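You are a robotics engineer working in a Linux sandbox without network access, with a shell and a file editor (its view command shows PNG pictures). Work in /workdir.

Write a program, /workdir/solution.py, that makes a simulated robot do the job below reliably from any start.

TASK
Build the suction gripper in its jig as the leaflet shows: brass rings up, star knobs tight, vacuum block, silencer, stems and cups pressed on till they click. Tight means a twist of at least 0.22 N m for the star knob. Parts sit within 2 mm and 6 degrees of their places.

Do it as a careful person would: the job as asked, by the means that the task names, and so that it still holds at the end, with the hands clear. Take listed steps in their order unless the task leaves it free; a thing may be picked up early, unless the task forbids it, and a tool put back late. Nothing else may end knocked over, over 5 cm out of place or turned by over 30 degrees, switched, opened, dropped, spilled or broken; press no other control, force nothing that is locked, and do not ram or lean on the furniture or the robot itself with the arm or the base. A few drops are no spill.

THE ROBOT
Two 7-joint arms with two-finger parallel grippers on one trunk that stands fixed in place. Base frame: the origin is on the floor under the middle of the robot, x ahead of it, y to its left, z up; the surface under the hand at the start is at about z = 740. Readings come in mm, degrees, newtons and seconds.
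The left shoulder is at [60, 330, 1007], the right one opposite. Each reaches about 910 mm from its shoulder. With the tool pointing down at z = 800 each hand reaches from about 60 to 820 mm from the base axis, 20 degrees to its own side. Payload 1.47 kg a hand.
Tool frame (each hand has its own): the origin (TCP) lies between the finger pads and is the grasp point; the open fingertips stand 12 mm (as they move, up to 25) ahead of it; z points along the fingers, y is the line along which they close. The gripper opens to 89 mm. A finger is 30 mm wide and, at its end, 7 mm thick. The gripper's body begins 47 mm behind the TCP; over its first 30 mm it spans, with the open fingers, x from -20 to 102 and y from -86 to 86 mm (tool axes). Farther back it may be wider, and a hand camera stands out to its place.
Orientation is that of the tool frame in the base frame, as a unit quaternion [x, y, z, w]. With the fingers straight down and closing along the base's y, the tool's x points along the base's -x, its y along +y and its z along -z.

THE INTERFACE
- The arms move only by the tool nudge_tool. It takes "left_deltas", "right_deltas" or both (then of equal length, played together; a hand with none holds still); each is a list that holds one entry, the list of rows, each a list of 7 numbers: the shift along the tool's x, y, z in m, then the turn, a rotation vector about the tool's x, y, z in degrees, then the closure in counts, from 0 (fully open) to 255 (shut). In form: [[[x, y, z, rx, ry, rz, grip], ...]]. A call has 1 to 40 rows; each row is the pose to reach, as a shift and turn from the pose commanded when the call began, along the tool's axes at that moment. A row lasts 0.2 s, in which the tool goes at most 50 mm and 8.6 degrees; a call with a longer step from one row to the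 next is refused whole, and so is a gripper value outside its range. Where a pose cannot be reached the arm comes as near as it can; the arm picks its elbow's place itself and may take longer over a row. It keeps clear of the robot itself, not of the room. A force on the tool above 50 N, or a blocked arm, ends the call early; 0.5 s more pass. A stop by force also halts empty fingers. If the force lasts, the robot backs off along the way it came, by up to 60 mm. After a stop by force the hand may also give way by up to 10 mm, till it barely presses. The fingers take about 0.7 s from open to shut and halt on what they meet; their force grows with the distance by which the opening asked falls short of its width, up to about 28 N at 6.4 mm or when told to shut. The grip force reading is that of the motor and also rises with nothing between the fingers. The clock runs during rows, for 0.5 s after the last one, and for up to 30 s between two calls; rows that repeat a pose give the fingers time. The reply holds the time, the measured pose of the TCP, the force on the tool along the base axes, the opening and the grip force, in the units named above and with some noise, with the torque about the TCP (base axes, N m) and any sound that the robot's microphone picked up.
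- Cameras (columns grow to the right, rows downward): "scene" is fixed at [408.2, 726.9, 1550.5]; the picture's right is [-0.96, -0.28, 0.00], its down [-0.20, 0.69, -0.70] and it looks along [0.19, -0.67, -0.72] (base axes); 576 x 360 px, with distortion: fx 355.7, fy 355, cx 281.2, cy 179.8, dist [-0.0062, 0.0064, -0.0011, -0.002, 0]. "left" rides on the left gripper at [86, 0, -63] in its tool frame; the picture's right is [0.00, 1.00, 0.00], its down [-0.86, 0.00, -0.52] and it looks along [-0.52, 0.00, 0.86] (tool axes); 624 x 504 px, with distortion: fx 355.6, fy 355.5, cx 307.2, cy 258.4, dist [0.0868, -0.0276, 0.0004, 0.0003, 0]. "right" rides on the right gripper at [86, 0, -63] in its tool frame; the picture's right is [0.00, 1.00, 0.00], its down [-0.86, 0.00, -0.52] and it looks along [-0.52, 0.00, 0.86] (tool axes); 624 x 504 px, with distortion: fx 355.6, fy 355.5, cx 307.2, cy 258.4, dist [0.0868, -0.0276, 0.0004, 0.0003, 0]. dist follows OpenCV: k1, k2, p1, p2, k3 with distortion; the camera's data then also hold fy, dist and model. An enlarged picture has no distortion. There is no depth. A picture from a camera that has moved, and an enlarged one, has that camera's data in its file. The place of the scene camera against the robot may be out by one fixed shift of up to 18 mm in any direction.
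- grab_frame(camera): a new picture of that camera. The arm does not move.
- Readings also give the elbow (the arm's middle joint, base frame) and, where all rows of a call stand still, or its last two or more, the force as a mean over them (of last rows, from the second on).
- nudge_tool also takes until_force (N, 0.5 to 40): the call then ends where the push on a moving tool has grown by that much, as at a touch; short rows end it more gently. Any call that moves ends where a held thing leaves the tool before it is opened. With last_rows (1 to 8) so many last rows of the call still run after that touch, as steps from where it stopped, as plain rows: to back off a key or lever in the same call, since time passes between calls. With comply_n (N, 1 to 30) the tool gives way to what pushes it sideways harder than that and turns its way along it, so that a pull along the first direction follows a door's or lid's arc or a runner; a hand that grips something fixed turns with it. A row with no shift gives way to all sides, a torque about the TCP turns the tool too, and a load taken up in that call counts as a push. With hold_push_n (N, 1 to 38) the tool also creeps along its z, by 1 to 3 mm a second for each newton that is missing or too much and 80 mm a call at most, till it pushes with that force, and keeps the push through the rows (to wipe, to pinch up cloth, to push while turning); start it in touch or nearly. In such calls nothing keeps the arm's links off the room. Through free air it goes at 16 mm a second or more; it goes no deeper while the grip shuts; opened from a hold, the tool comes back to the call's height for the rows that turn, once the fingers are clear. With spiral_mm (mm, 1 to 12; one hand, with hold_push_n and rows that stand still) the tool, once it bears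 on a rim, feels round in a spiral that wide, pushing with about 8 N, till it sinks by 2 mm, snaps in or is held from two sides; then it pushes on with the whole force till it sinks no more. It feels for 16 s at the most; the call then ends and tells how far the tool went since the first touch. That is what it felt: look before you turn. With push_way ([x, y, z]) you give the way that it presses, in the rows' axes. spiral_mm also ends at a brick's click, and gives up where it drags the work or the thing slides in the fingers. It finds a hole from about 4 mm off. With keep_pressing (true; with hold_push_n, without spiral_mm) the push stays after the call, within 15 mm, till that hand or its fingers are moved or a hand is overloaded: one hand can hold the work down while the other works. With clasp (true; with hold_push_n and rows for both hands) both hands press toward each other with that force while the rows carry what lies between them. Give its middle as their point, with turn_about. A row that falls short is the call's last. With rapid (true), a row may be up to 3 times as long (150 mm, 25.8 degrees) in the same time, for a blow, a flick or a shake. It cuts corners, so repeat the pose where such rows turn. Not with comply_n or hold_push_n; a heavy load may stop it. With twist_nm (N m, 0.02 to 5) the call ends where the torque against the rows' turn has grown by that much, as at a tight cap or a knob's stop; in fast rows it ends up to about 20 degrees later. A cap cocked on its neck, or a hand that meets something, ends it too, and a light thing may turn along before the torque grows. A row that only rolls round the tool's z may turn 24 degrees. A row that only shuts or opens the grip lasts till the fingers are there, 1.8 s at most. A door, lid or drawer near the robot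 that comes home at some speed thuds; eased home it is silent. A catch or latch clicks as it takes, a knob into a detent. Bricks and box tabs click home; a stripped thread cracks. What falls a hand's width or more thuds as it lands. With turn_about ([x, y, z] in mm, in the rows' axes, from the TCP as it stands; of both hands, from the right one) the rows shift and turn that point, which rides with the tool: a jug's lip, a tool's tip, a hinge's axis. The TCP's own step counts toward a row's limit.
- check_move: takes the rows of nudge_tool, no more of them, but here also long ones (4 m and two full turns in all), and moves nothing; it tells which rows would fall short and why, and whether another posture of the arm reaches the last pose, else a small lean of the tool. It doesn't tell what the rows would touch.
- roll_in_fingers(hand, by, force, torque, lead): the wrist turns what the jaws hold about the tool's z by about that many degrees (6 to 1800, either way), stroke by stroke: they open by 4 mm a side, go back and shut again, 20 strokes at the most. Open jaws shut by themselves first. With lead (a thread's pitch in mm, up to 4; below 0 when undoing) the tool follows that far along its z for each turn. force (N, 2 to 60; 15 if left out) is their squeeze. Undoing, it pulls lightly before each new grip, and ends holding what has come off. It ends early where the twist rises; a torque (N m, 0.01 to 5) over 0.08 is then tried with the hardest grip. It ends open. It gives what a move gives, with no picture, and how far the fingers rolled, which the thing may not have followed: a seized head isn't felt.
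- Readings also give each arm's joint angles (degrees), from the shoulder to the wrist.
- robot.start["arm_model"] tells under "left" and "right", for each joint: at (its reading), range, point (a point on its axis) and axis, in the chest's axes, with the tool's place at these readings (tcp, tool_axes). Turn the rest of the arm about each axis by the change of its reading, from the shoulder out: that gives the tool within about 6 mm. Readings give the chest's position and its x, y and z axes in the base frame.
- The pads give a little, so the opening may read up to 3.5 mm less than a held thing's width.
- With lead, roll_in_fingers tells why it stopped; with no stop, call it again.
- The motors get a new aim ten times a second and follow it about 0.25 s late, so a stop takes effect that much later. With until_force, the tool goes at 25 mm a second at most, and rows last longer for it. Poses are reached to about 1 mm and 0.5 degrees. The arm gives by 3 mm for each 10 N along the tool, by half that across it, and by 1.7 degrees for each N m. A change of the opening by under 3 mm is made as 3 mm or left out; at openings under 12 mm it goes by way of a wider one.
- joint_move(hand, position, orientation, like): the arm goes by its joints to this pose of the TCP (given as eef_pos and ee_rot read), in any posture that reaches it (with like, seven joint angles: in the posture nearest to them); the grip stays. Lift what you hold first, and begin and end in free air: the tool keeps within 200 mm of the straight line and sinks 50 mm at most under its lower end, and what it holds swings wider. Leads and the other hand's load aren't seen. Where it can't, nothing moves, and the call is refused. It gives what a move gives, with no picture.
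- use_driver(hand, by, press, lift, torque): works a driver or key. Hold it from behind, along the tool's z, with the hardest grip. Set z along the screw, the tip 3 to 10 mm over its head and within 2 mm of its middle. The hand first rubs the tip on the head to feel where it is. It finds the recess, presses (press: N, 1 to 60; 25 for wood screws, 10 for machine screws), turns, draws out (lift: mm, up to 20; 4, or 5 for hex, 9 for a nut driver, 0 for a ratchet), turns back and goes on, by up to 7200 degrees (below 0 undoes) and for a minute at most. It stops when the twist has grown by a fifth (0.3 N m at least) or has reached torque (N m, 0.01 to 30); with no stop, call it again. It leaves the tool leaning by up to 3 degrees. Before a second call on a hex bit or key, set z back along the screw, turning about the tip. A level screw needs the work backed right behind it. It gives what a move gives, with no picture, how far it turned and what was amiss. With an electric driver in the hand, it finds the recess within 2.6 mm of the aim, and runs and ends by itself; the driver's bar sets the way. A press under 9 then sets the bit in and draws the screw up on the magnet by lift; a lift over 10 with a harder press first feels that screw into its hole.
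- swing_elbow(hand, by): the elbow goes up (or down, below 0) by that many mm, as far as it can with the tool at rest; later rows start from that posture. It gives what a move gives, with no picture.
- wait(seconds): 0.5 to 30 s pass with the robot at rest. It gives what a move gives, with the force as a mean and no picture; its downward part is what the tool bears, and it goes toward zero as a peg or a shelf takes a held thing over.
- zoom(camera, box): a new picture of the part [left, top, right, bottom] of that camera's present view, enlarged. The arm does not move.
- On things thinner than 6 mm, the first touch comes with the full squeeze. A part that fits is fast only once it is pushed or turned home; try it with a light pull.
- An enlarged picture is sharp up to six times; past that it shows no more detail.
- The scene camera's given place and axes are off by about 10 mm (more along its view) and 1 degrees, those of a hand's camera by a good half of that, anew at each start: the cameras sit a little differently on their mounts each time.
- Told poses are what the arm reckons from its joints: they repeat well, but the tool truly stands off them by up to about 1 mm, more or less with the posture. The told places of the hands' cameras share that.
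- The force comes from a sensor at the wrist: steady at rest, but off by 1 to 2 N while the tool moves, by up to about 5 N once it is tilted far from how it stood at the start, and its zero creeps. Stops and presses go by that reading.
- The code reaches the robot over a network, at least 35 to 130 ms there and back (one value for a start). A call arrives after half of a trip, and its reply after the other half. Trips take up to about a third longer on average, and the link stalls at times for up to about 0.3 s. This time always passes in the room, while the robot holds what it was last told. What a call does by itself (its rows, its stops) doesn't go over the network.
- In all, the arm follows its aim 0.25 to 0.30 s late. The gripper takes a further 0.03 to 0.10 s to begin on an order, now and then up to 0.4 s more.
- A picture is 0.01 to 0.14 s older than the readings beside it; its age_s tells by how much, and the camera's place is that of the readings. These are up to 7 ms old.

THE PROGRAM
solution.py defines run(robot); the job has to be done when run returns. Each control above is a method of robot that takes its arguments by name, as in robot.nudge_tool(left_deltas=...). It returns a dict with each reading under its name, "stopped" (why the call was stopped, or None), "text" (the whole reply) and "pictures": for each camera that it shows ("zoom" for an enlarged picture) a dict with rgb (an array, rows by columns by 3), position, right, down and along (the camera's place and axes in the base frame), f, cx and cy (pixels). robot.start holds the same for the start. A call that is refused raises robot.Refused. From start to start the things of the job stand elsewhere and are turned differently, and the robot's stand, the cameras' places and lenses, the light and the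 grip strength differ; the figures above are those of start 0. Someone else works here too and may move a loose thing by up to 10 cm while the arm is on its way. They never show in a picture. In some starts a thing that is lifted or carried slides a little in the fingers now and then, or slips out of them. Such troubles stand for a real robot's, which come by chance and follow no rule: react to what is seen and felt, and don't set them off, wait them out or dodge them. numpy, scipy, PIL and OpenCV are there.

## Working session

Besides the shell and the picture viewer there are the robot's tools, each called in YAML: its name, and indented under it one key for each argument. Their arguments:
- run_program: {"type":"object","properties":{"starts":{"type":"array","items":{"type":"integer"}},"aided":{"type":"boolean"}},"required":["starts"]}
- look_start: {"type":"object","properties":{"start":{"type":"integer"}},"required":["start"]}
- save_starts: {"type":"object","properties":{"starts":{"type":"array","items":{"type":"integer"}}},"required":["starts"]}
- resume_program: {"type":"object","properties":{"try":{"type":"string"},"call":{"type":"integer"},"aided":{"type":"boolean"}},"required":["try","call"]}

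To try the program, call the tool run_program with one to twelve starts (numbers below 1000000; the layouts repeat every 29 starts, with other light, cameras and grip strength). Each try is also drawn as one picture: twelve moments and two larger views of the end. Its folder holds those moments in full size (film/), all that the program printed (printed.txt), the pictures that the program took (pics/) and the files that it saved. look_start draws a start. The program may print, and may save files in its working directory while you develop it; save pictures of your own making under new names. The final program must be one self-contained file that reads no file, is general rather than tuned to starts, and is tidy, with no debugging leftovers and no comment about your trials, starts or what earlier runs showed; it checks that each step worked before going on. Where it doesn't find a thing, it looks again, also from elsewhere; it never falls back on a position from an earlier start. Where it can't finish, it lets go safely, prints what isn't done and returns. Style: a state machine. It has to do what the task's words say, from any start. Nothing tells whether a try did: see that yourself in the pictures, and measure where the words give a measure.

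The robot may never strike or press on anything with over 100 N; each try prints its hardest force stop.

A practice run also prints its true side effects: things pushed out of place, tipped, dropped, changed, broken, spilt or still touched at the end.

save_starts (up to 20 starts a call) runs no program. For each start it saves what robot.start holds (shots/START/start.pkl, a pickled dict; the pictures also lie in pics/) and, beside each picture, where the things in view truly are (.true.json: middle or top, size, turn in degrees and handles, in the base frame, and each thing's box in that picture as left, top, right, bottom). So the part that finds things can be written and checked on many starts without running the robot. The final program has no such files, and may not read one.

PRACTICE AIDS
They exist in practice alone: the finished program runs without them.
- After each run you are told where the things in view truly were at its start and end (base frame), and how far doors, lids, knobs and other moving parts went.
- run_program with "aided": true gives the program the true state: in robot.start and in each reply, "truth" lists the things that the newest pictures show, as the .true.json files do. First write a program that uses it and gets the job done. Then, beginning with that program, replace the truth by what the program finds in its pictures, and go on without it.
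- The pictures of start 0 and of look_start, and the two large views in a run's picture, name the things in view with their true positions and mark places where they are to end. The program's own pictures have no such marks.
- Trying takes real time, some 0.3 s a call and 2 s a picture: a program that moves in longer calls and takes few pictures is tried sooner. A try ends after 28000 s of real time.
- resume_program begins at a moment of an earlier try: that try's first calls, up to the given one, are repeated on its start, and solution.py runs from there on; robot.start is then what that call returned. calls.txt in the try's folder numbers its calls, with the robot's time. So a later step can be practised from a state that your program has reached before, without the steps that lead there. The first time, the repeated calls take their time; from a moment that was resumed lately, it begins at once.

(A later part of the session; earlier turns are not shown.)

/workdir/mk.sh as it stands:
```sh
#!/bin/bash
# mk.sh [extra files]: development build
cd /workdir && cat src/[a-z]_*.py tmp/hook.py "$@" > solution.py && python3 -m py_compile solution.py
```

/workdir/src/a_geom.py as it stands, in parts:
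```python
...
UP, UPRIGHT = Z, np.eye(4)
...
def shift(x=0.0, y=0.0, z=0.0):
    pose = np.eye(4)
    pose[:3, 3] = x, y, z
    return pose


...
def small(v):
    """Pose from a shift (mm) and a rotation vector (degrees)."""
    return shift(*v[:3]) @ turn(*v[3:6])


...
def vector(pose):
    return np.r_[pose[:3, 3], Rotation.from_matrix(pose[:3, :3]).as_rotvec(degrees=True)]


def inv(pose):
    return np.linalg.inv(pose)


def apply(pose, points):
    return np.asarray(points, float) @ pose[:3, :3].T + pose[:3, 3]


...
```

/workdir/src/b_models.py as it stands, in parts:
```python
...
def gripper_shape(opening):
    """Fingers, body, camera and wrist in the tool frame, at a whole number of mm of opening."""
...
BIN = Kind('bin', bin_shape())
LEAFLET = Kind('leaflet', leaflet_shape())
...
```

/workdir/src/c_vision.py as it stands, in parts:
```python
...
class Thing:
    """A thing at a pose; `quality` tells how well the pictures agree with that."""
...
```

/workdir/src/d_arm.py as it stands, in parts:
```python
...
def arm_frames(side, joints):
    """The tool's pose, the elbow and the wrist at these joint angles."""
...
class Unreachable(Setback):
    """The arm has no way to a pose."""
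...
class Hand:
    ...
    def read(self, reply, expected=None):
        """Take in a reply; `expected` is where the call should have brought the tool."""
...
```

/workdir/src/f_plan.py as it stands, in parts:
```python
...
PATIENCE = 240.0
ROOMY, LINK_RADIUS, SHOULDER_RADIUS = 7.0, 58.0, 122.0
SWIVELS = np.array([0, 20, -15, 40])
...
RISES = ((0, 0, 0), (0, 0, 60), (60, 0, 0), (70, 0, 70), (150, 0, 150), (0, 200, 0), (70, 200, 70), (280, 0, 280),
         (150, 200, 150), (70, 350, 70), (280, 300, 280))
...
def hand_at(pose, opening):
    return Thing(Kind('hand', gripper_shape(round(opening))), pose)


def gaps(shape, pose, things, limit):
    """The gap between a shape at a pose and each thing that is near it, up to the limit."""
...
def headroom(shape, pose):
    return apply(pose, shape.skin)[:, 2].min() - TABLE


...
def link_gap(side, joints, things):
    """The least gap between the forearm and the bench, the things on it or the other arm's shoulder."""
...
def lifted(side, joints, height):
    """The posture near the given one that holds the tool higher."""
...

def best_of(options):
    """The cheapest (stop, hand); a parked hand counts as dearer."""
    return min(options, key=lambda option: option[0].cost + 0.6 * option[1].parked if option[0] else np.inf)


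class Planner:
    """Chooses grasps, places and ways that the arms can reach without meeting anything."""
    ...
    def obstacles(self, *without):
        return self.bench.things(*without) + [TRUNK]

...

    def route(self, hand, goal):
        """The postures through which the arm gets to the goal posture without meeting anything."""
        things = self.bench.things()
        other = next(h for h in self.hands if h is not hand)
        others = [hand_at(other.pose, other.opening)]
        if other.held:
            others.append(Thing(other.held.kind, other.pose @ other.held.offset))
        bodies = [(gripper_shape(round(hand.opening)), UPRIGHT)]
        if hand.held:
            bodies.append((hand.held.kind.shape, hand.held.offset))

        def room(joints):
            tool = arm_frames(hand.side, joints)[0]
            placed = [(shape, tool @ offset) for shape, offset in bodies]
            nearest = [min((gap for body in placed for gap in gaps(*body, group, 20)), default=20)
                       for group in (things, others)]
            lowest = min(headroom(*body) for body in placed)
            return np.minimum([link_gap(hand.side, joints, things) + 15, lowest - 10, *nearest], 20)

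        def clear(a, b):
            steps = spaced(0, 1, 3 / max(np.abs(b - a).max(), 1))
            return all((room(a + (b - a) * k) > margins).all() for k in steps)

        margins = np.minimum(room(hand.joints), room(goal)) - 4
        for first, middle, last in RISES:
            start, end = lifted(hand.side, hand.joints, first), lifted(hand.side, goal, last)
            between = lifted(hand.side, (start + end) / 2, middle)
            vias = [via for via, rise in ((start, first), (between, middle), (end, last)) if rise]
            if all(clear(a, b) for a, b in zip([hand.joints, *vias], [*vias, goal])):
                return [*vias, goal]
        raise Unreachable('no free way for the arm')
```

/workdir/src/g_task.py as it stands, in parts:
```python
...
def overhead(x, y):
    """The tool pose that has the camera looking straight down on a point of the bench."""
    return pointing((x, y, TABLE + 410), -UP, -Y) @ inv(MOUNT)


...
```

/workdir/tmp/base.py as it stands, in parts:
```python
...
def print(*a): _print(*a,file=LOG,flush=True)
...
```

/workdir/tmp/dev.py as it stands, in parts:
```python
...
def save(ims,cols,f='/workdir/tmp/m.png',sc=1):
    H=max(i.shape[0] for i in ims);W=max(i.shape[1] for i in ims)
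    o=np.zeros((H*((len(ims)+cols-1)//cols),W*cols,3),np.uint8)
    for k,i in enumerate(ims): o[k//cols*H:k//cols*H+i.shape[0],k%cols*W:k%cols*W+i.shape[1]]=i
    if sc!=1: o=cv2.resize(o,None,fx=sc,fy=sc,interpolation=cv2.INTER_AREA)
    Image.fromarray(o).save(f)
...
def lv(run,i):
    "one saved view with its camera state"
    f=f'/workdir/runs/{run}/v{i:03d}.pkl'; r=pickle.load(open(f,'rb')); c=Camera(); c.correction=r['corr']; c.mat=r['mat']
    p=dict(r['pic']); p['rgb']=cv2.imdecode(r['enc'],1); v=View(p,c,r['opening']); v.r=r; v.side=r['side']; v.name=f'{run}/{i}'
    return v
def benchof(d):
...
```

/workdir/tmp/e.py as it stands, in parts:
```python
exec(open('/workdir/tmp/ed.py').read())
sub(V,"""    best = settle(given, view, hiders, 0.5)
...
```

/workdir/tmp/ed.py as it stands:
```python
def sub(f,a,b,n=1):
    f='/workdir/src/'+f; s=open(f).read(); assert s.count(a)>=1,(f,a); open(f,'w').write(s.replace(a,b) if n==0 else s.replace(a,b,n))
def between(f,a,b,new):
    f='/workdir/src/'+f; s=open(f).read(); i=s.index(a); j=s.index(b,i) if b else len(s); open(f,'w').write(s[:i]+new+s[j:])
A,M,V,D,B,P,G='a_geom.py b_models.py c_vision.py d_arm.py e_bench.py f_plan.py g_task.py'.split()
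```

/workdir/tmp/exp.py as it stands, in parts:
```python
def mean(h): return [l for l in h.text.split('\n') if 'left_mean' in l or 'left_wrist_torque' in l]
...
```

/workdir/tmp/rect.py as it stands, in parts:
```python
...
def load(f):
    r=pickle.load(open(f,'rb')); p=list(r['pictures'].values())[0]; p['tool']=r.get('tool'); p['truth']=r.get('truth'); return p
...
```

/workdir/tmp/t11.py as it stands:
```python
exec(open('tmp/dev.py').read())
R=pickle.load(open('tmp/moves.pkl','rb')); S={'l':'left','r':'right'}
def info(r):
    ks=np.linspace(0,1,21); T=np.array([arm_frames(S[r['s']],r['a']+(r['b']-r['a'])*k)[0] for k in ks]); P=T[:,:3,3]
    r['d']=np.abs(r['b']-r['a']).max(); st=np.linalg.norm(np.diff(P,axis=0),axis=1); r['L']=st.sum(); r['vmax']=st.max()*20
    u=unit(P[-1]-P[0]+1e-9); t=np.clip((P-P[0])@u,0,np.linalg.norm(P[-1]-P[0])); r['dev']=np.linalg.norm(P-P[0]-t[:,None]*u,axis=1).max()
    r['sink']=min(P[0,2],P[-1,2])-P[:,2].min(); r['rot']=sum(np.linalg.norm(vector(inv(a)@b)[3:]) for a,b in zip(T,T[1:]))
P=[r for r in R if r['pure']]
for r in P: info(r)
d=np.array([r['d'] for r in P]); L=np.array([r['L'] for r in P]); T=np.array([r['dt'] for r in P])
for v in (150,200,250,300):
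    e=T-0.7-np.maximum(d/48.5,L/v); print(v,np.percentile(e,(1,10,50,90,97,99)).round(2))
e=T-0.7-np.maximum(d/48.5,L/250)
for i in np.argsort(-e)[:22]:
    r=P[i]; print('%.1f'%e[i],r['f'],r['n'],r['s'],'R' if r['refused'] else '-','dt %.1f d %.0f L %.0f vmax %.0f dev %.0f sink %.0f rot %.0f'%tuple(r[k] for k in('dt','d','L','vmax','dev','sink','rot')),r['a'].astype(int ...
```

```bash
cd /workdir; cat >> tmp/t11.py <<'E'
print()
Q=np.array([r['rot'] for r in P]); VM=np.array([r['vmax'] for r in P])
best=min(((np.abs(T-0.72-np.maximum.reduce([d/a,L/v,Q/w])).mean(),a,v,w) for a in (46,48,50,52) for v in (150,200,250,300,400) for w in (34,37,40,43,46,50))); print(best)
_,a,v,w=best; e=T-0.72-np.maximum.reduce([d/a,L/v,Q/w]); print(np.percentile(e,(1,10,50,90,97,99)).round(2))
for i in np.argsort(-e)[:12]:
    r=P[i]; print('%.1f'%e[i],r['f'],r['n'],r['s'],'R' if r['refused'] else '-','dt %.1f d %.0f L %.0f vmax %.0f dev %.0f sink %.0f rot %.0f'%tuple(r[k] for k in('dt','d','L','vmax','dev','sink','rot')),r['a'].astype(int),r['b'].astype(int))
r=dict(s='r',a=np.array([0,31,0,100,0,50,101.]),b=np.array([55.3,21.1,-26.8,126.9,-84.0,62.4,-35.6])); info(r); print(r)
E
python3 tmp/t11.py | sed -n '27,$p'
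```

```text
(np.float64(0.20337134870690457), 48, 250, 50)
[-1.05 -0.22 -0.    0.39  0.82  0.92]
1.7 048_start44 390 r - dt 5.4 d 144 L 197 vmax 372 dev 86 sink 67 rot 149 [ -48   32   35  119   55   97 -144] [ 20 -11   1 127   0  64   0]
1.2 058_start80 374 l - dt 4.5 d 121 L 284 vmax 412 dev 77 sink 40 rot 131 [ 34  53   1  51   0  75 -13] [  -9   47    2   86   75  108 -134]
1.0 056_start74 435 r - dt 4.9 d 135 L 383 vmax 690 dev 151 sink 120 rot 157 [  1 -17   4 134   1  63   4] [ -94   37   84  135   57   76 -131]
1.0 048_start45 370 r - dt 4.7 d 141 L 456 vmax 1131 dev 165 sink 124 rot 136 [ 46 -54 -36 150 -30  80 -56] [ -95   38   84  135   57   75 -130]
1.0 049_start51 316 l R dt 4.8 d 146 L 132 vmax 203 dev 17 sink 9 rot 129 [ 43  53 -18  53  15  76 157] [17 49 -8 70 45 91 11]
1.0 056_start75 577 l - dt 4.5 d 132 L 331 vmax 512 dev 70 sink 40 rot 140 [  8  12   1 115   0  52  10] [ 73  42  -2  93 -59 120 142]
1.0 049_start57 242 r R dt 4.7 d 145 L 91 vmax 144 dev 22 sink 20 rot 120 [   4   46   27   68  -20   71 -149] [ 34  37  11  89 -60  74  -4]
0.9 058_start84 75 l - dt 1.9 d 8 L 59 vmax 59 dev 1 sink 0 rot 1 [  44   40    0   64   -8   68 -133] [  44   42    1   70   -8   60 -131]
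0.9 048_start47 440 r - dt 1.9 d 9 L 60 vmax 61 dev 1 sink 0 rot 1 [53 25  0 97  0 58 53] [ 53  30   0 100   0  49  53]
0.9 053_start60 471 r - dt 1.9 d 10 L 73 vmax 74 dev 2 sink 0 rot 1 [ 44   4   3 110   0  65   0] [ 44   9   3 116   0  55   0]
0.9 053_start63 85 l - dt 1.8 d 8 L 48 vmax 49 dev 1 sink 0 rot 1 [35 32  1 76 -1 72 36] [35 34  1 81 -1 64 36]
0.9 048_start49 433 r R dt 4.0 d 116 L 160 vmax 241 dev 20 sink 7 rot 98 [ 12  16   3  96  -1  67 -93] [ 49  17  -9 107 -31  90  23]
{'s': 'r', 'a': array([  0.,  31.,   0., 100.,   0.,  50., 101.]), 'b': array([ 55.3,  21.1, -26.8, 126.9, -84. ,  62.4, -35.6]), 'd': np.float64(136.6), 'L': np.float64(169.9677809116818), 'vmax': np.float64(272.4646973338886), 'dev': np.float64(51.6162693727852), 'sink': np.float64(9.735111366424803), 'rot': np.float64(229.0358873120117)}
```

```bash
cd /workdir; cat > tmp/t12.py <<'E'
exec(open('tmp/t11.py').read().split("P=[r for")[0])
def more(r):
    info(r); ks=np.linspace(0,1,21); F=[arm_frames(S[r['s']],r['a']+(r['b']-r['a'])*k) for k in ks]; T=np.array([f[0] for f in F])
    w=vector(inv(T[0])@T[-1]); r['net']=np.linalg.norm(w[3:]); r['odev']=max(min(np.linalg.norm(vector(inv(t)@T[0]@small(w*k))[3:]) for k in ks[::2]) for t in T[2:-2:2])
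    r['pdev']=np.linalg.norm(T[:,:3,3]-(T[0,:3,3]+ks[:,None]*(T[-1,:3,3]-T[0,:3,3])),axis=1).max()
ref=[dict(r,b=2*r['b']-r['a']) for r in R if r['refused']]
ok=[r for r in R if np.abs(r['b']-r['a']).max()>70]; rng=np.random.default_rng(0); ok=[ok[i] for i in rng.permutation(len(ok))[:500]]
for r in ref+ok: more(r)
for name,G in(('ref',ref),('ok',ok)):
    print(name,len(G))
    for k in('d','rot','net','odev','dev','pdev','sink','L'): print('  ',k,np.percentile([r[k] for r in G],(0,10,50,90,99,100)).round())
for r in sorted(ref,key=lambda r:r['sink'])[:22]: print(r['s'],' '.join('%s %.0f'%(k,r[k]) for k in('d','rot','net','odev','pdev','sink')),r['a'].astype(int),r['b'].astype(int))
E
python3 tmp/t12.py
```

```text
ref 76
   d [ 70. 132. 205. 280. 294. 298.]
   rot [ 81. 151. 195. 261. 345. 431.]
   net [ 44.  92. 150. 171. 177. 179.]
   odev [  6.  36.  57. 118. 155. 158.]
   dev [ 10.  32.  63.  97. 202. 203.]
   pdev [ 11.  35.  84. 163. 207. 219.]
   sink [  0.   0.  20.  45. 106. 190.]
   L [124. 221. 302. 474. 686. 920.]
ok 500
   d [ 71.  80. 110. 188. 241. 300.]
   rot [  0.  47. 108. 180. 265. 327.]
   net [  0.  42. 101. 176. 180. 180.]
   odev [  0.   0.   9.  53. 132. 163.]
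   dev [  0.   0.  27. 141. 228. 258.]
   pdev [  0.   0.  33. 152. 239. 273.]
   sink [  0.   0.   0.  29.  53. 134.]
   L [   0.    8.  198.  697.  994. 1063.]
r d 196 rot 188 net 157 odev 49 pdev 77 sink 0 [-24 -19  40 159  21  37  51] [ -12   43    0  101   79  101 -145]
r d 212 rot 200 net 158 odev 57 pdev 184 sink 0 [ 63 -39 -65 160 -48  50 -64] [ 69  45   1 100 -70 106 148]
l d 264 rot 311 net 49 odev 154 pdev 29 sink 0 [ 10  36  -2  94  12  43 132] [  42   40    2   66  -10   67 -132]
r d 202 rot 223 net 144 odev 109 pdev 32 sink 0 [  4  29   0 109  52  29  90] [  10   45    4   71   60   79 -112]
l d 274 rot 309 net 51 odev 153 pdev 19 sink 0 [ 19  36  -1  93   9  42 143] [  43   40    1   65   -9   68 -131]
l d 272 rot 316 net 44 odev 158 pdev 23 sink 0 [  7  40  -4  76  11  56 134] [  37   44    2   70   -9   60 -138]
r d 200 rot 196 net 167 odev 96 pdev 11 sink 0 [ 9 60  0 54 35 62 88] [   5   60    4   52   57   84 -112]
r d 178 rot 186 net 149 odev 50 pdev 88 sink 0 [  1 -13  25 144 -44  91 -29] [  -1   41   63  148 -122  117  149]
l d 98 rot 185 net 177 odev 92 pdev 219 sink 0 [  49   44    3   71  -12   59 -124] [-49 -40  -5 147  30  57 -64]
r d 220 rot 197 net 153 odev 56 pdev 91 sink 0 [ 62 -15 -51 154 -20  37  80] [ -18   37    3  104   80  101 -140]
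r d 170 rot 178 net 177 odev 12 pdev 20 sink 0 [-12   5   2 127  30  68  45] [   8   37    2   91   62   74 -125]
r d 202 rot 224 net 143 odev 109 pdev 32 sink 0 [  5  29  -2 109  53  30  89] [  15   45   -2   71   63   80 -113]
r d 138 rot 201 net 175 odev 95 pdev 76 sink 0 [ 56  22 -27 127 -84  63 -35] [ 114   12  -57  155 -166   77 -173]
l d 298 rot 285 net 77 odev 140 pdev 37 sink 0 [  13   32    3  100  -10   40 -142] [ 41  50  -3  54   6  66 156]
l d 274 rot 308 net 52 odev 153 pdev 19 sink 0 [ 19  36  -1  93   8  42 143] [  43   40    1   65   -8   68 -131]
l d 216 rot 186 net 163 odev 43 pdev 39 sink 3 [ 55  47   4  61 -13  73 -80] [ 69  17   0 121 -87  79 136]
l d 216 rot 187 net 164 odev 43 pdev 39 sink 3 [ 56  47   4  60 -13  73 -79] [ 68  17   0 120 -87  79 137]
l d 164 rot 171 net 142 odev 43 pdev 68 sink 5 [ 30 -17   1 148   0  48  30] [   0   49    5   80   74  112 -134]
r d 226 rot 195 net 155 odev 54 pdev 93 sink 5 [ 16  -9   2 154   1  35  83] [   0   31   -6  110   99   87 -143]
l d 188 rot 183 net 150 odev 47 pdev 70 sink 6 [ 26  -9   4 141   1  48  61] [  -6   55    4   71   79  104 -127]
r d 208 rot 187 net 151 odev 51 pdev 90 sink 9 [-10   0  13 144   0  36  65] [  -6   32    1  110  100   86 -143]
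r d 292 rot 233 net 171 odev 72 pdev 104 sink 9 [  -4    9    3  133   -1   38 -152] [  60   29   -1  111 -101   80  140]
```

```bash
cd /workdir; cat > tmp/t13.py <<'E'
exec(open('tmp/t12.py').read().split("ref=[dict")[0])
C=[r for r in R if np.abs(r['b']-r['a']).max()>60]
for r in C: info(r)
H=[r for r in C if r['rot']>1.35*r['d'] and r['rot']>130 and r['L']/250<r['d']/48]
for r in H: more(r); r['ex']=r['dt']-0.72-r['d']/48
print(len(C),len(H))
for r in sorted(H,key=lambda r:-r['rot']/r['d'])[:16]: print('P' if r['pure'] else '-','R' if r['refused'] else '-',' '.join('%s %.1f'%(k,r[k]) for k in('ex','dt')),' '.join('%s %.0f'%(k,r[k]) for k in('d','rot','net','odev','sink')),r['a'].astype(int),r['b'].astype(int))
ref=[dict(r,b=2*r['b']-r['a']) for r in R if r['refused']]
for r in ref: more(r)
print()
for r in sorted(ref,key=lambda r:r['rot'])[:8]: print(r['s'],' '.join('%s %.0f'%(k,r[k]) for k in('d','rot','net','odev','pdev','sink')),r['a'].astype(int),r['b'].astype(int))
print('per run: drives',len(R)/35,'extra legs at 45/60/90',[sum(np.ceil(max(r['d'],r['rot'])/s)-1 for r in C)/35 for s in(45,60,90)])
E
python3 tmp/t13.py
```

```text
2325 55
P - ex 0.1 dt 2.1 d 62 rot 150 net 150 odev 3 sink 0 [54 20  0 90  0 70  0] [ 12  17  -2 118  62  52  60]
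- - ex 4.2 dt 6.8 d 90 rot 181 net 180 odev 89 sink 0 [  39  -17  -14  118   -4   79 -154] [-50 -39  -2 146  28  57 -64]
- - ex 4.2 dt 6.8 d 90 rot 180 net 180 odev 89 sink 0 [  39  -16  -14  117   -4   79 -154] [-50 -40  -2 146  28  57 -64]
- - ex 3.2 dt 5.8 d 90 rot 180 net 180 odev 90 sink 0 [  40  -12  -13  118   -3   73 -152] [-50 -40  -2 146  28  56 -64]
- - ex 3.3 dt 5.9 d 90 rot 180 net 180 odev 5 sink 0 [  39  -19  -15  123   -5   75 -154] [-50 -40  -2 146  28  57 -64]
- - ex 3.4 dt 6.0 d 90 rot 180 net 180 odev 5 sink 0 [  39  -16  -15  122   -4   73 -154] [-50 -40  -2 146  28  56 -64]
- - ex 4.0 dt 6.6 d 90 rot 179 net 179 odev 5 sink 0 [  39  -17  -15  119   -4   77 -154] [-50 -40  -2 146  28  57 -64]
- - ex 3.5 dt 5.8 d 75 rot 148 net 147 odev 5 sink 0 [ 18  -6   2 134   0  52   0] [ -2  13  -1 131  57  34  75]
- - ex 4.3 dt 6.9 d 92 rot 180 net 180 odev 90 sink 0 [  38  -23  -17  128   -7   75 -156] [-50 -40  -2 146  28  57 -64]
P - ex -0.1 dt 3.9 d 158 rot 308 net 93 odev 151 sink 37 [-28  42  73 144 158  60 149] [53 20  1 89  0 70  0]
- - ex 5.1 dt 7.8 d 93 rot 181 net 179 odev 90 sink 0 [  38  -22  -16  122   -6   79 -156] [-50 -40  -2 146  28  56 -63]
P - ex -0.1 dt 3.9 d 159 rot 310 net 94 odev 151 sink 35 [ 139   31  -76  153 -159   66 -158] [ 51  12   0 101   0  67   0]
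- - ex 4.5 dt 7.2 d 93 rot 180 net 180 odev 89 sink 0 [  37  -22  -15  120   -6   81 -156] [-50 -40  -2 146  27  57 -63]
P - ex 0.0 dt 4.1 d 161 rot 310 net 93 odev 152 sink 38 [-29  40  74 145 160  60 150] [53 20  2 90 -1 70  0]
P - ex -0.2 dt 3.9 d 162 rot 311 net 94 odev 152 sink 77 [-54  54  96 149 162  44 140] [48 10  3 90  0 79  0]
- - ex 3.0 dt 5.4 d 82 rot 156 net 156 odev 4 sink 0 [31 31  0 84  0 64  0] [ -1   5  -4 130  49  41  82]

r d 70 rot 81 net 81 odev 6 pdev 49 sink 11 [ 37  18 -43 112  15  55 156] [  3   0  13 132  85  67 172]
l d 94 rot 113 net 93 odev 28 pdev 95 sink 59 [ 37  44   1  58 -14  60  42] [ 73  26  -1 106 -64 124 136]
l d 108 rot 123 net 100 odev 31 pdev 90 sink 19 [ 32   7   1 135   0  38  34] [ 66  39  -1 101 -76 104 142]
r d 144 rot 132 net 105 odev 36 pdev 95 sink 29 [ 44   6   3 122   0  51  -2] [ 66  26  -1 116 -98  83 142]
r d 136 rot 134 net 112 odev 32 pdev 92 sink 14 [ -5  13   0 127   0  40  -7] [  -9   31    2  111   98   86 -143]
r d 148 rot 135 net 107 odev 37 pdev 93 sink 37 [ 47   1   4 131   0  48   2] [  59   33    6  115 -100   86  150]
r d 180 rot 147 net 103 odev 44 pdev 104 sink 13 [  8  11  -2 129   1  40 -36] [  56   25   -2  119 -105   78  144]
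r d 150 rot 149 net 123 odev 38 pdev 81 sink 20 [ 16  -4   0 135   0  49  16] [ -10   42    4   93   84   97 -134]
per run: drives 111.4 extra legs at 45/60/90 [np.float64(150.45714285714286), np.float64(106.51428571428572), np.float64(56.885714285714286)]
```

```bash
cd /workdir; cat > tmp/x2.py <<'E'
def run(robot):
    r=robot.start; a=np.array(r['right_joint angles']); b=np.array([114,12,-57,154,-167,74,-173.]); now=[r['time_s']]
    def go(k,say=False):
        j=a+(b-a)*k; T=arm_frames('right',j)[0]
        try: r=robot.joint_move(hand='right',position=T[:3,3].tolist(),orientation=Rotation.from_matrix(T[:3,:3]).as_quat().tolist(),like=j.tolist())
        except robot.Refused as e: print(k,'refused',e); return
        if say: print(k,'dt %.1f'%(r['time_s']-now[0]),'lin %.1f'%(0.72+274*k/48),[l for l in r['text'].split('\n') if not l.startswith(('time_s','left','right','chest'))])
        now[0]=r['time_s']
    def where():
        r=robot.grab_frame(camera='scene'); now[0]=r['time_s']; im=r['pictures']['scene']['rgb'][:160,:180].astype(int)
        y,x=np.nonzero((im[...,0]>100)&(im[...,2]<0.35*im[...,0])&(im[...,1]>0.7*im[...,0])); return np.array([x.mean(),y.mean()])
    p=where()
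    for k in (0.2,0.3,0.35,0.4,0.45,0.5):
        go(k,True); q=where(); print('  bin',(q-p).round(1))
        if np.abs(q-p).max()>3: break
        for back in np.linspace(k,0,int(k/0.07)+1)[1:]: go(back)
E
cat src/[a-z]_*.py tmp/x2.py > solution.py
```

```text
(no output)
```

resume_program:
  try: "058_start81"
  call: 468

```text
start 81: the program crashed; ended at 979 s after 1 calls; force stops 0; side effects: tg stem1 is still touched; picture: runs/061_start81/film.png
truly, at the start (base frame, mm): main beam middle [640.0, 344.0, 769.0], turned 87.0 degrees; cross arm middle [580.0, 41.0, 746.0], turned 10.0 degrees; cross arm middle [329.0, 124.0, 746.0], turned -153.0 degrees; cup stem middle [263.0, -84.0, 749.0], turned -169.0 degrees; suction cup middle [359.0, -35.0, 751.0], turned -71.0 degrees; cup stem middle [642.0, -331.0, 749.0], turned -23.0 degrees; suction cup middle [618.0, -128.0, 751.0], turned -61.0 degrees; star knob middle [492.0, 236.0, 751.0], turned 72.0 degrees; cup stem middle [307.0, -313.0, 749.0], turned -125.0 degrees; suction cup middle [369.0, -343.0, 751.0], turned 13.0 degrees; cup stem middle [299.0, -171.0, 749.0], turned -132.0 degrees; suction cup middle [550.0, -101.0, 751.0], turned -82.0 degrees; star knob middle [513.0, 177.0, 751.0], turned 87.0 degrees; vacuum block middle [385.0, -247.0, 752.0], turned 104.0 degrees; silencer middle [529.0, -149.0, 748.0], turned -125.0 degrees
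truly, at the end (base frame, mm): main beam middle [470.0, 0.0, 783.0], turned 90.0 degrees; cross arm middle [471.0, -85.0, 796.0], turned 90.0 degrees; cross arm middle [470.0, 85.0, 796.0], turned -90.0 degrees; cup stem middle [541.0, -85.0, 815.0], turned 72.0 degrees; suction cup middle [359.0, -35.0, 751.0], turned -71.0 degrees; cup stem middle [642.0, -331.0, 804.0], turned -24.0 degrees; suction cup middle [618.0, -128.0, 751.0], turned -61.0 degrees; star knob middle [470.0, 85.0, 813.0], turned 14.0 degrees; cup stem middle [401.0, -85.0, 815.0], turned 131.0 degrees; suction cup middle [369.0, -343.0, 751.0], turned 13.0 degrees; cup stem middle [540.0, 86.0, 815.0], turned 49.0 degrees; suction cup middle [598.0, -68.0, 751.0], turned -85.0 degrees; star knob middle [470.0, -85.0, 813.0], turned 75.0 degrees; vacuum block middle [470.0, 0.0, 802.0], turned -90.0 degrees; silencer middle [470.0, 0.0, 823.0], turned 147.0 degrees; worn cups bin middle [790.0, -450.0, 802.0], turned -90.0 degrees
Traceback (most recent call last):
  File "solution.py", line 2436, in run
    p=where()
  File "solution.py", line 2434, in where
    r=robot.grab_frame(camera='scene'); now[0]=r['time_s']; im=r['pictures']['scene']['rgb'][:160,:180].astype(int)
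                                               ~^^^^^^^^^^
KeyError: 'time_s'
```

```bash
cd /workdir; sed -i "s/ now\[0\]=r\['time_s'\]; im=/ im=/; s/^    p=where()/    p=where()/" tmp/x2.py; grep -n 'grab_frame' tmp/x2.py | cut -c1-120; cat src/[a-z]_*.py tmp/x2.py > solution.py
```

```text
10:        r=robot.grab_frame(camera='scene'); im=r['pictures']['scene']['rgb'][:160,:180].astype(int)
```

resume_program:
  try: "058_start81"
  call: 468

```text
start 81: the program ran to its end; ended at 981 s after 3 calls; force stops 0; side effects: tg stem1 is still touched; picture: runs/062_start81/film.png
truly, at the start (base frame, mm): main beam middle [640.0, 344.0, 769.0], turned 87.0 degrees; cross arm middle [580.0, 41.0, 746.0], turned 10.0 degrees; cross arm middle [329.0, 124.0, 746.0], turned -153.0 degrees; cup stem middle [263.0, -84.0, 749.0], turned -169.0 degrees; suction cup middle [359.0, -35.0, 751.0], turned -71.0 degrees; cup stem middle [642.0, -331.0, 749.0], turned -23.0 degrees; suction cup middle [618.0, -128.0, 751.0], turned -61.0 degrees; star knob middle [492.0, 236.0, 751.0], turned 72.0 degrees; cup stem middle [307.0, -313.0, 749.0], turned -125.0 degrees; suction cup middle [369.0, -343.0, 751.0], turned 13.0 degrees; cup stem middle [299.0, -171.0, 749.0], turned -132.0 degrees; suction cup middle [550.0, -101.0, 751.0], turned -82.0 degrees; star knob middle [513.0, 177.0, 751.0], turned 87.0 degrees; vacuum block middle [385.0, -247.0, 752.0], turned 104.0 degrees; silencer middle [529.0, -149.0, 748.0], turned -125.0 degrees
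truly, at the end (base frame, mm): main beam middle [470.0, 0.0, 783.0], turned 90.0 degrees; cross arm middle [471.0, -85.0, 796.0], turned 90.0 degrees; cross arm middle [470.0, 85.0, 796.0], turned -90.0 degrees; cup stem middle [541.0, -85.0, 815.0], turned 72.0 degrees; suction cup middle [359.0, -35.0, 751.0], turned -71.0 degrees; cup stem middle [581.0, -330.0, 801.0], turned 85.0 degrees; suction cup middle [618.0, -128.0, 751.0], turned -61.0 degrees; star knob middle [470.0, 85.0, 813.0], turned 14.0 degrees; cup stem middle [401.0, -85.0, 815.0], turned 131.0 degrees; suction cup middle [369.0, -343.0, 751.0], turned 13.0 degrees; cup stem middle [540.0, 86.0, 815.0], turned 49.0 degrees; suction cup middle [598.0, -68.0, 751.0], turned -85.0 degrees; star knob middle [470.0, -85.0, 813.0], turned 75.0 degrees; vacuum block middle [470.0, 0.0, 802.0], turned -90.0 degrees; silencer middle [470.0, 0.0, 823.0], turned 147.0 degrees; worn cups bin middle [790.0, -450.0, 802.0], turned -90.0 degrees
0.2 dt 2.1 lin 1.9 []
  bin [1.  3.3]
```

```bash
cd /workdir; sed -i "s/for k in (0.2,0.3,0.35,0.4,0.45,0.5)/for k in (0.3,0.35,0.4,0.45,0.5)/; s/max()>3: break/max()>12: break/" tmp/x2.py; cat src/[a-z]_*.py tmp/x2.py > solution.py
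```

```text
(no output)
```

resume_program:
  try: "058_start81"
  call: 468

```text
start 81: the program ran to its end; ended at 983 s after 3 calls; force stops 0; side effects: tg bin was pushed out of place; tg stem1 is still touched; tg bin is still touched; picture: runs/063_start81/film.png
truly, at the start (base frame, mm): main beam middle [640.0, 344.0, 769.0], turned 87.0 degrees; cross arm middle [580.0, 41.0, 746.0], turned 10.0 degrees; cross arm middle [329.0, 124.0, 746.0], turned -153.0 degrees; cup stem middle [263.0, -84.0, 749.0], turned -169.0 degrees; suction cup middle [359.0, -35.0, 751.0], turned -71.0 degrees; cup stem middle [642.0, -331.0, 749.0], turned -23.0 degrees; suction cup middle [618.0, -128.0, 751.0], turned -61.0 degrees; star knob middle [492.0, 236.0, 751.0], turned 72.0 degrees; cup stem middle [307.0, -313.0, 749.0], turned -125.0 degrees; suction cup middle [369.0, -343.0, 751.0], turned 13.0 degrees; cup stem middle [299.0, -171.0, 749.0], turned -132.0 degrees; suction cup middle [550.0, -101.0, 751.0], turned -82.0 degrees; star knob middle [513.0, 177.0, 751.0], turned 87.0 degrees; vacuum block middle [385.0, -247.0, 752.0], turned 104.0 degrees; silencer middle [529.0, -149.0, 748.0], turned -125.0 degrees
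truly, at the end (base frame, mm): main beam middle [470.0, 0.0, 783.0], turned 90.0 degrees; cross arm middle [471.0, -85.0, 796.0], turned 90.0 degrees; cross arm middle [470.0, 85.0, 796.0], turned -90.0 degrees; cup stem middle [541.0, -85.0, 815.0], turned 72.0 degrees; suction cup middle [359.0, -35.0, 751.0], turned -71.0 degrees; cup stem middle [578.0, -330.0, 828.0], turned 106.0 degrees; suction cup middle [618.0, -128.0, 751.0], turned -61.0 degrees; star knob middle [470.0, 85.0, 813.0], turned 14.0 degrees; cup stem middle [401.0, -85.0, 815.0], turned 131.0 degrees; suction cup middle [369.0, -343.0, 751.0], turned 13.0 degrees; cup stem middle [540.0, 86.0, 815.0], turned 49.0 degrees; suction cup middle [598.0, -68.0, 751.0], turned -85.0 degrees; star knob middle [470.0, -85.0, 813.0], turned 75.0 degrees; vacuum block middle [470.0, 0.0, 802.0], turned -90.0 degrees; silencer middle [470.0, 0.0, 823.0], turned 147.0 degrees; worn cups bin middle [731.0, -304.0, 805.0], turned -107.0 degrees
0.3 dt 2.9 lin 2.4 []
  bin [ 2.5 21.6]
```

```bash
cd /workdir; cat > tmp/t9.py <<'E'
exec(open('tmp/dev.py').read())
v=lv('058_start81',111); B=benchof(v.r['bench']); bin_=[t for t in B.fixtures if t.kind is BIN][0]
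true=Thing(BIN,shift(790,-450,740))
a=np.array([-.3,30.7,0,99.8,0,49.5,101.3]); b=np.array([114,12,-57,154,-167,74,-173.])
G=gripper_shape(18); gap=lambda T,t=true:min(gaps(G,T,[t],60),default=60)
for K in (0.2,0.3,0.5):
    e=a+(b-a)*K; ks=np.linspace(0,1,30); A,E=arm_frames('right',a)[0],arm_frames('right',e)[0]; w=vector(inv(A)@E); d=np.abs(e-a).max()
    H=dict(lin=[arm_frames('right',a+(e-a)*k)[0] for k in ks],slerp=[A@small(w*k) for k in ks],
      own=[arm_frames('right',a+np.clip(e-a,-d*k,d*k))[0] for k in ks])
    print(K,{n:round(min(map(gap,P)),1) for n,P in H.items()})
for k in np.linspace(0,.3,13):
    T=arm_frames('right',a+(b-a)*k)[0]; print('%.3f'%k,apply(T,(90,0,-65)).round(),apply(T,(108,0,-80)).round(),round(gap(T)),round(gap(T,bin_)))
E
python3 tmp/t9.py; python3 - <<'E'
exec(open('/workdir/tmp/dev.py').read())
fs=sorted(glob.glob('/workdir/runs/06[23]_start81/pics/*scene*.png'))
save([cv2.resize(np.array(Image.open(f).convert('RGB'))[0:160,110:290],None,fx=3,fy=3,interpolation=cv2.INTER_CUBIC) for f in (fs[0],fs[1],fs[3])],3)
E
```

```text
0.2 {'lin': np.float64(8.2), 'slerp': np.float64(8.2), 'own': np.float64(7.8)}
0.3 {'lin': np.float64(8.2), 'slerp': np.float64(8.2), 'own': np.float64(8.2)}
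0.5 {'lin': np.float64(8.2), 'slerp': np.float64(7.2), 'own': np.float64(8.2)}
0.000 [ 623. -421.  887.] [ 620. -439.  902.] 8 11
0.025 [ 632. -415.  888.] [ 632. -432.  904.] 24 26
0.050 [ 641. -405.  890.] [ 645. -421.  907.] 28 23
0.075 [ 650. -393.  891.] [ 657. -406.  909.] 25 22
0.100 [ 657. -378.  891.] [ 668. -389.  909.] 24 25
0.125 [ 663. -361.  891.] [ 677. -368.  909.] 29 31
0.150 [ 668. -342.  889.] [ 683. -345.  907.] 36 39
0.175 [ 670. -322.  886.] [ 686. -322.  903.] 49 52
0.200 [ 669. -302.  882.] [ 686. -297.  897.] 60 60
0.225 [ 666. -282.  877.] [ 683. -273.  890.] 60 60
0.250 [ 660. -263.  871.] [ 676. -250.  882.] 60 60
0.275 [ 651. -245.  865.] [ 666. -229.  873.] 60 60
0.300 [ 640. -229.  857.] [ 653. -210.  863.] 60 60
```

View /workdir/tmp/m.png

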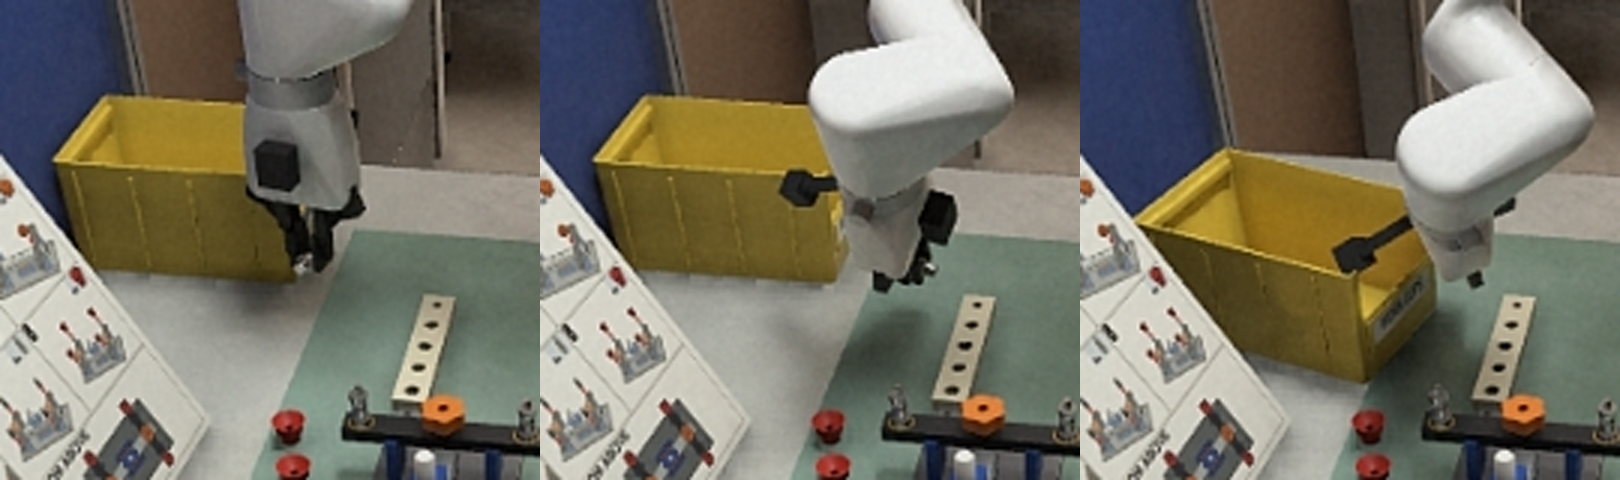

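```bash
cd /workdir; cat > tmp/e1.py <<'E'
exec(open('tmp/ed.py').read())
s=open(P).read(); i=s.index('    def route(self, hand, goal):')
s=s[:i]+'''    def route(self, hand, goal):
        """The postures through which the arm gets to the goal posture without meeting anything.

        Where it can, the hand rises till it swings past the tall things with a wide berth. The postures lie close
        together, since a long move by the joints strays from the straight way between two of them.
        """
        things = self.bench.things()
        tall = [thing for thing in things if thing.kind in (BIN, LEAFLET)]
        other = next(h for h in self.hands if h is not hand)
        others = [hand_at(other.pose, other.opening)]
        if other.held:
            others.append(Thing(other.held.kind, other.pose @ other.held.offset))
        bodies = [(gripper_shape(round(hand.opening)), UPRIGHT)]
        if hand.held:
            bodies.append((hand.held.kind.shape, hand.held.offset))

        def nearest(tool, group, limit):
            return min([limit, *(gap for shape, offset in bodies for gap in gaps(shape, tool @ offset, group, limit))])

        def room(joints):
            tool = arm_frames(hand.side, joints)[0]
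            lowest = min(headroom(shape, tool @ offset) for shape, offset in bodies)
            return np.minimum([link_gap(hand.side, joints, things) + 15, lowest - 10,
                               nearest(tool, things, 20), nearest(tool, others, 20)], 20)

        margins = np.minimum(room(hand.joints), room(goal)) - 4
        for berth, (first, middle, last) in itertools.product((BERTH, 0), RISES):
            start, end = lifted(hand.side, hand.joints, first), lifted(hand.side, goal, last)
            between = lifted(hand.side, (start + end) / 2, middle)
            swing = (arm_frames(hand.side, joints)[0] for joints in [start, *stages([start, between, end], 8)])
            if berth and any(nearest(tool, tall, berth) < berth for tool in swing):
                continue
            way = [hand.joints, *(via for via, rise in ((start, first), (between, middle), (end, last)) if rise), goal]
            if all((room(joints) > margins).all() for joints in stages(way, 4)):
                return stages(way, STAGE)
        raise Unreachable('no free way for the arm')
'''
open(P,'w').write(s)
sub(P,'''def best_of(options):''','''def stages(postures, length):
    """The way on from the first posture through the others, in steps of at most so many degrees."""
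    return [joints for a, b in zip(postures, postures[1:])
            for joints in np.linspace(a, b, int(np.linalg.norm(b - a) // length) + 2)[1:]]


def best_of(options):''')
sub(P,'ROOMY, LINK_RADIUS, SHOULDER_RADIUS = 7.0, 58.0, 122.0','ROOMY, BERTH, LINK_RADIUS, SHOULDER_RADIUS = 7.0, 45.0, 58.0, 122.0\nSTAGE = 60.0')
E
python3 tmp/e1.py; awk 'length>120' src/*.py; cat > tmp/t14.py <<'E'
exec(open('tmp/dev.py').read())
import types
R=pickle.load(open('tmp/moves.pkl','rb')); S={'l':'left','r':'right'}; routes=[]
for r in R:
    if r['f'] not in('058_start81','058_start82','058_start84'): continue
    if r['pure'] or (routes and routes[-1]['f']==r['f'] and routes[-1]['s']==r['s'] and r['n']-routes[-1]['n']<=3 and r['refused']): routes[-1].update(b=r['b'],n=r['n']); routes[-1]['legs']+=1
    else: routes.append(dict(r,legs=1,n0=r['n']))
out=[]
for r in routes:
    fs=[f for f in sorted(glob.glob(f"runs/{r['f']}/s0*.pkl")) if int(os.path.basename(f)[1:5])<=r['n0']]
    if not fs: continue
    B=benchof(pickle.load(open(fs[-1],'rb'))['bench']); side=S[r['s']]
    h=types.SimpleNamespace(side=side,joints=r['a'],opening=30,held=None); o=types.SimpleNamespace(pose=overhead(380,560 if side=='right' else -560),opening=30,held=None)
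    P=Planner(B,[h,o]); res=[]
    for BERTH in (0,45):
        t=time.process_time()
        try: w=P.route(h,r['b']); z=max(arm_frames(side,j)[0][2,3] for j in w)
        except Unreachable: w=[]; z=0
        res+=[len(w),z,time.process_time()-t]
    out.append([r['legs'],*res])
    if r['f']=='058_start81' and r['n0']==472: print(res,[arm_frames(side,j)[0][:3,3].round() for j in w])
o=np.array(out); print(len(o),'legs old/new0/new45',o[:,0].sum(),o[:,1].sum(),o[:,4].sum(),'fail',(o[:,1]==0).sum(),(o[:,4]==0).sum(),'changed',(abs(o[:,2]-o[:,5])>1).sum(),'cpu',o[:,3].sum(),o[:,6].sum(),o[:,6].max())
E
timeout 500 python3 tmp/t14.py
```

```text
[2, np.float64(948.4608030298945), 0.4733327430000003, 2, np.float64(948.4608030298945), 0.4752538150000003] [array([391.,  77., 948.]), array([389.,  76., 891.])]
258 legs old/new0/new45 346.0 326.0 326.0 fail 0 0 changed 0 cpu 28.191151492000024 28.19239271199998 0.7675517589999998
Traceback (most recent call last):
  File "/workdir/tmp/e1.py", line 2, in <module>
    s=open(P).read(); i=s.index('    def route(self, hand, goal):')
      ~~~~^^^
FileNotFoundError: [Errno 2] No such file or directory: 'f_plan.py'
```

```bash
cd /workdir; cat tmp/ed.py | head -12; sed -i "s#open(P)#open('src/'+P)#; s#open(P,'w')#open('src/'+P,'w')#" tmp/e1.py; python3 tmp/e1.py; awk 'length>120' src/*.py; timeout 550 python3 tmp/t14.py
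```

```text
def sub(f,a,b,n=1):
    f='/workdir/src/'+f; s=open(f).read(); assert s.count(a)>=1,(f,a); open(f,'w').write(s.replace(a,b) if n==0 else s.replace(a,b,n))
def between(f,a,b,new):
    f='/workdir/src/'+f; s=open(f).read(); i=s.index(a); j=s.index(b,i) if b else len(s); open(f,'w').write(s[:i]+new+s[j:])
A,M,V,D,B,P,G='a_geom.py b_models.py c_vision.py d_arm.py e_bench.py f_plan.py g_task.py'.split()
[7, np.float64(963.4783305482986), 0.45176521700000016, 10, np.float64(1039.4384901228161), 0.4695031020000009] [array([ 637., -330.,  966.]), array([ 612., -331.,  911.]), array([ 612., -315.,  912.]), array([ 622., -260.,  947.]), array([ 614., -166.,  990.]), array([ 570.,  -61., 1023.]), array([ 490.,   26., 1039.]), array([ 391.,   78., 1039.]), array([406.,  68., 916.]), array([389.,  76., 891.])]
258 legs old/new0/new45 346.0 747.0 760.0 fail 0 0 changed 9 cpu 27.83844801300001 33.29998060399997 0.9927498430000004
```

```bash
cd /workdir; cat > tmp/e1.py <<'E'
exec(open('tmp/ed.py').read())
sub(P,'''        things = self.bench.things()
        tall = [''','''        things = self.obstacles()
        tall = [''')
E
python3 tmp/e1.py; timeout 550 python3 tmp/t14.py | tail -1; ./mk.sh; rm -rf old/src_064; cp -r src old/src_064
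```

```text
258 legs old/new0/new45 346.0 747.0 760.0 fail 0 0 changed 9 cpu 29.95189112300001 35.72372302300003 1.0247435110000005
```

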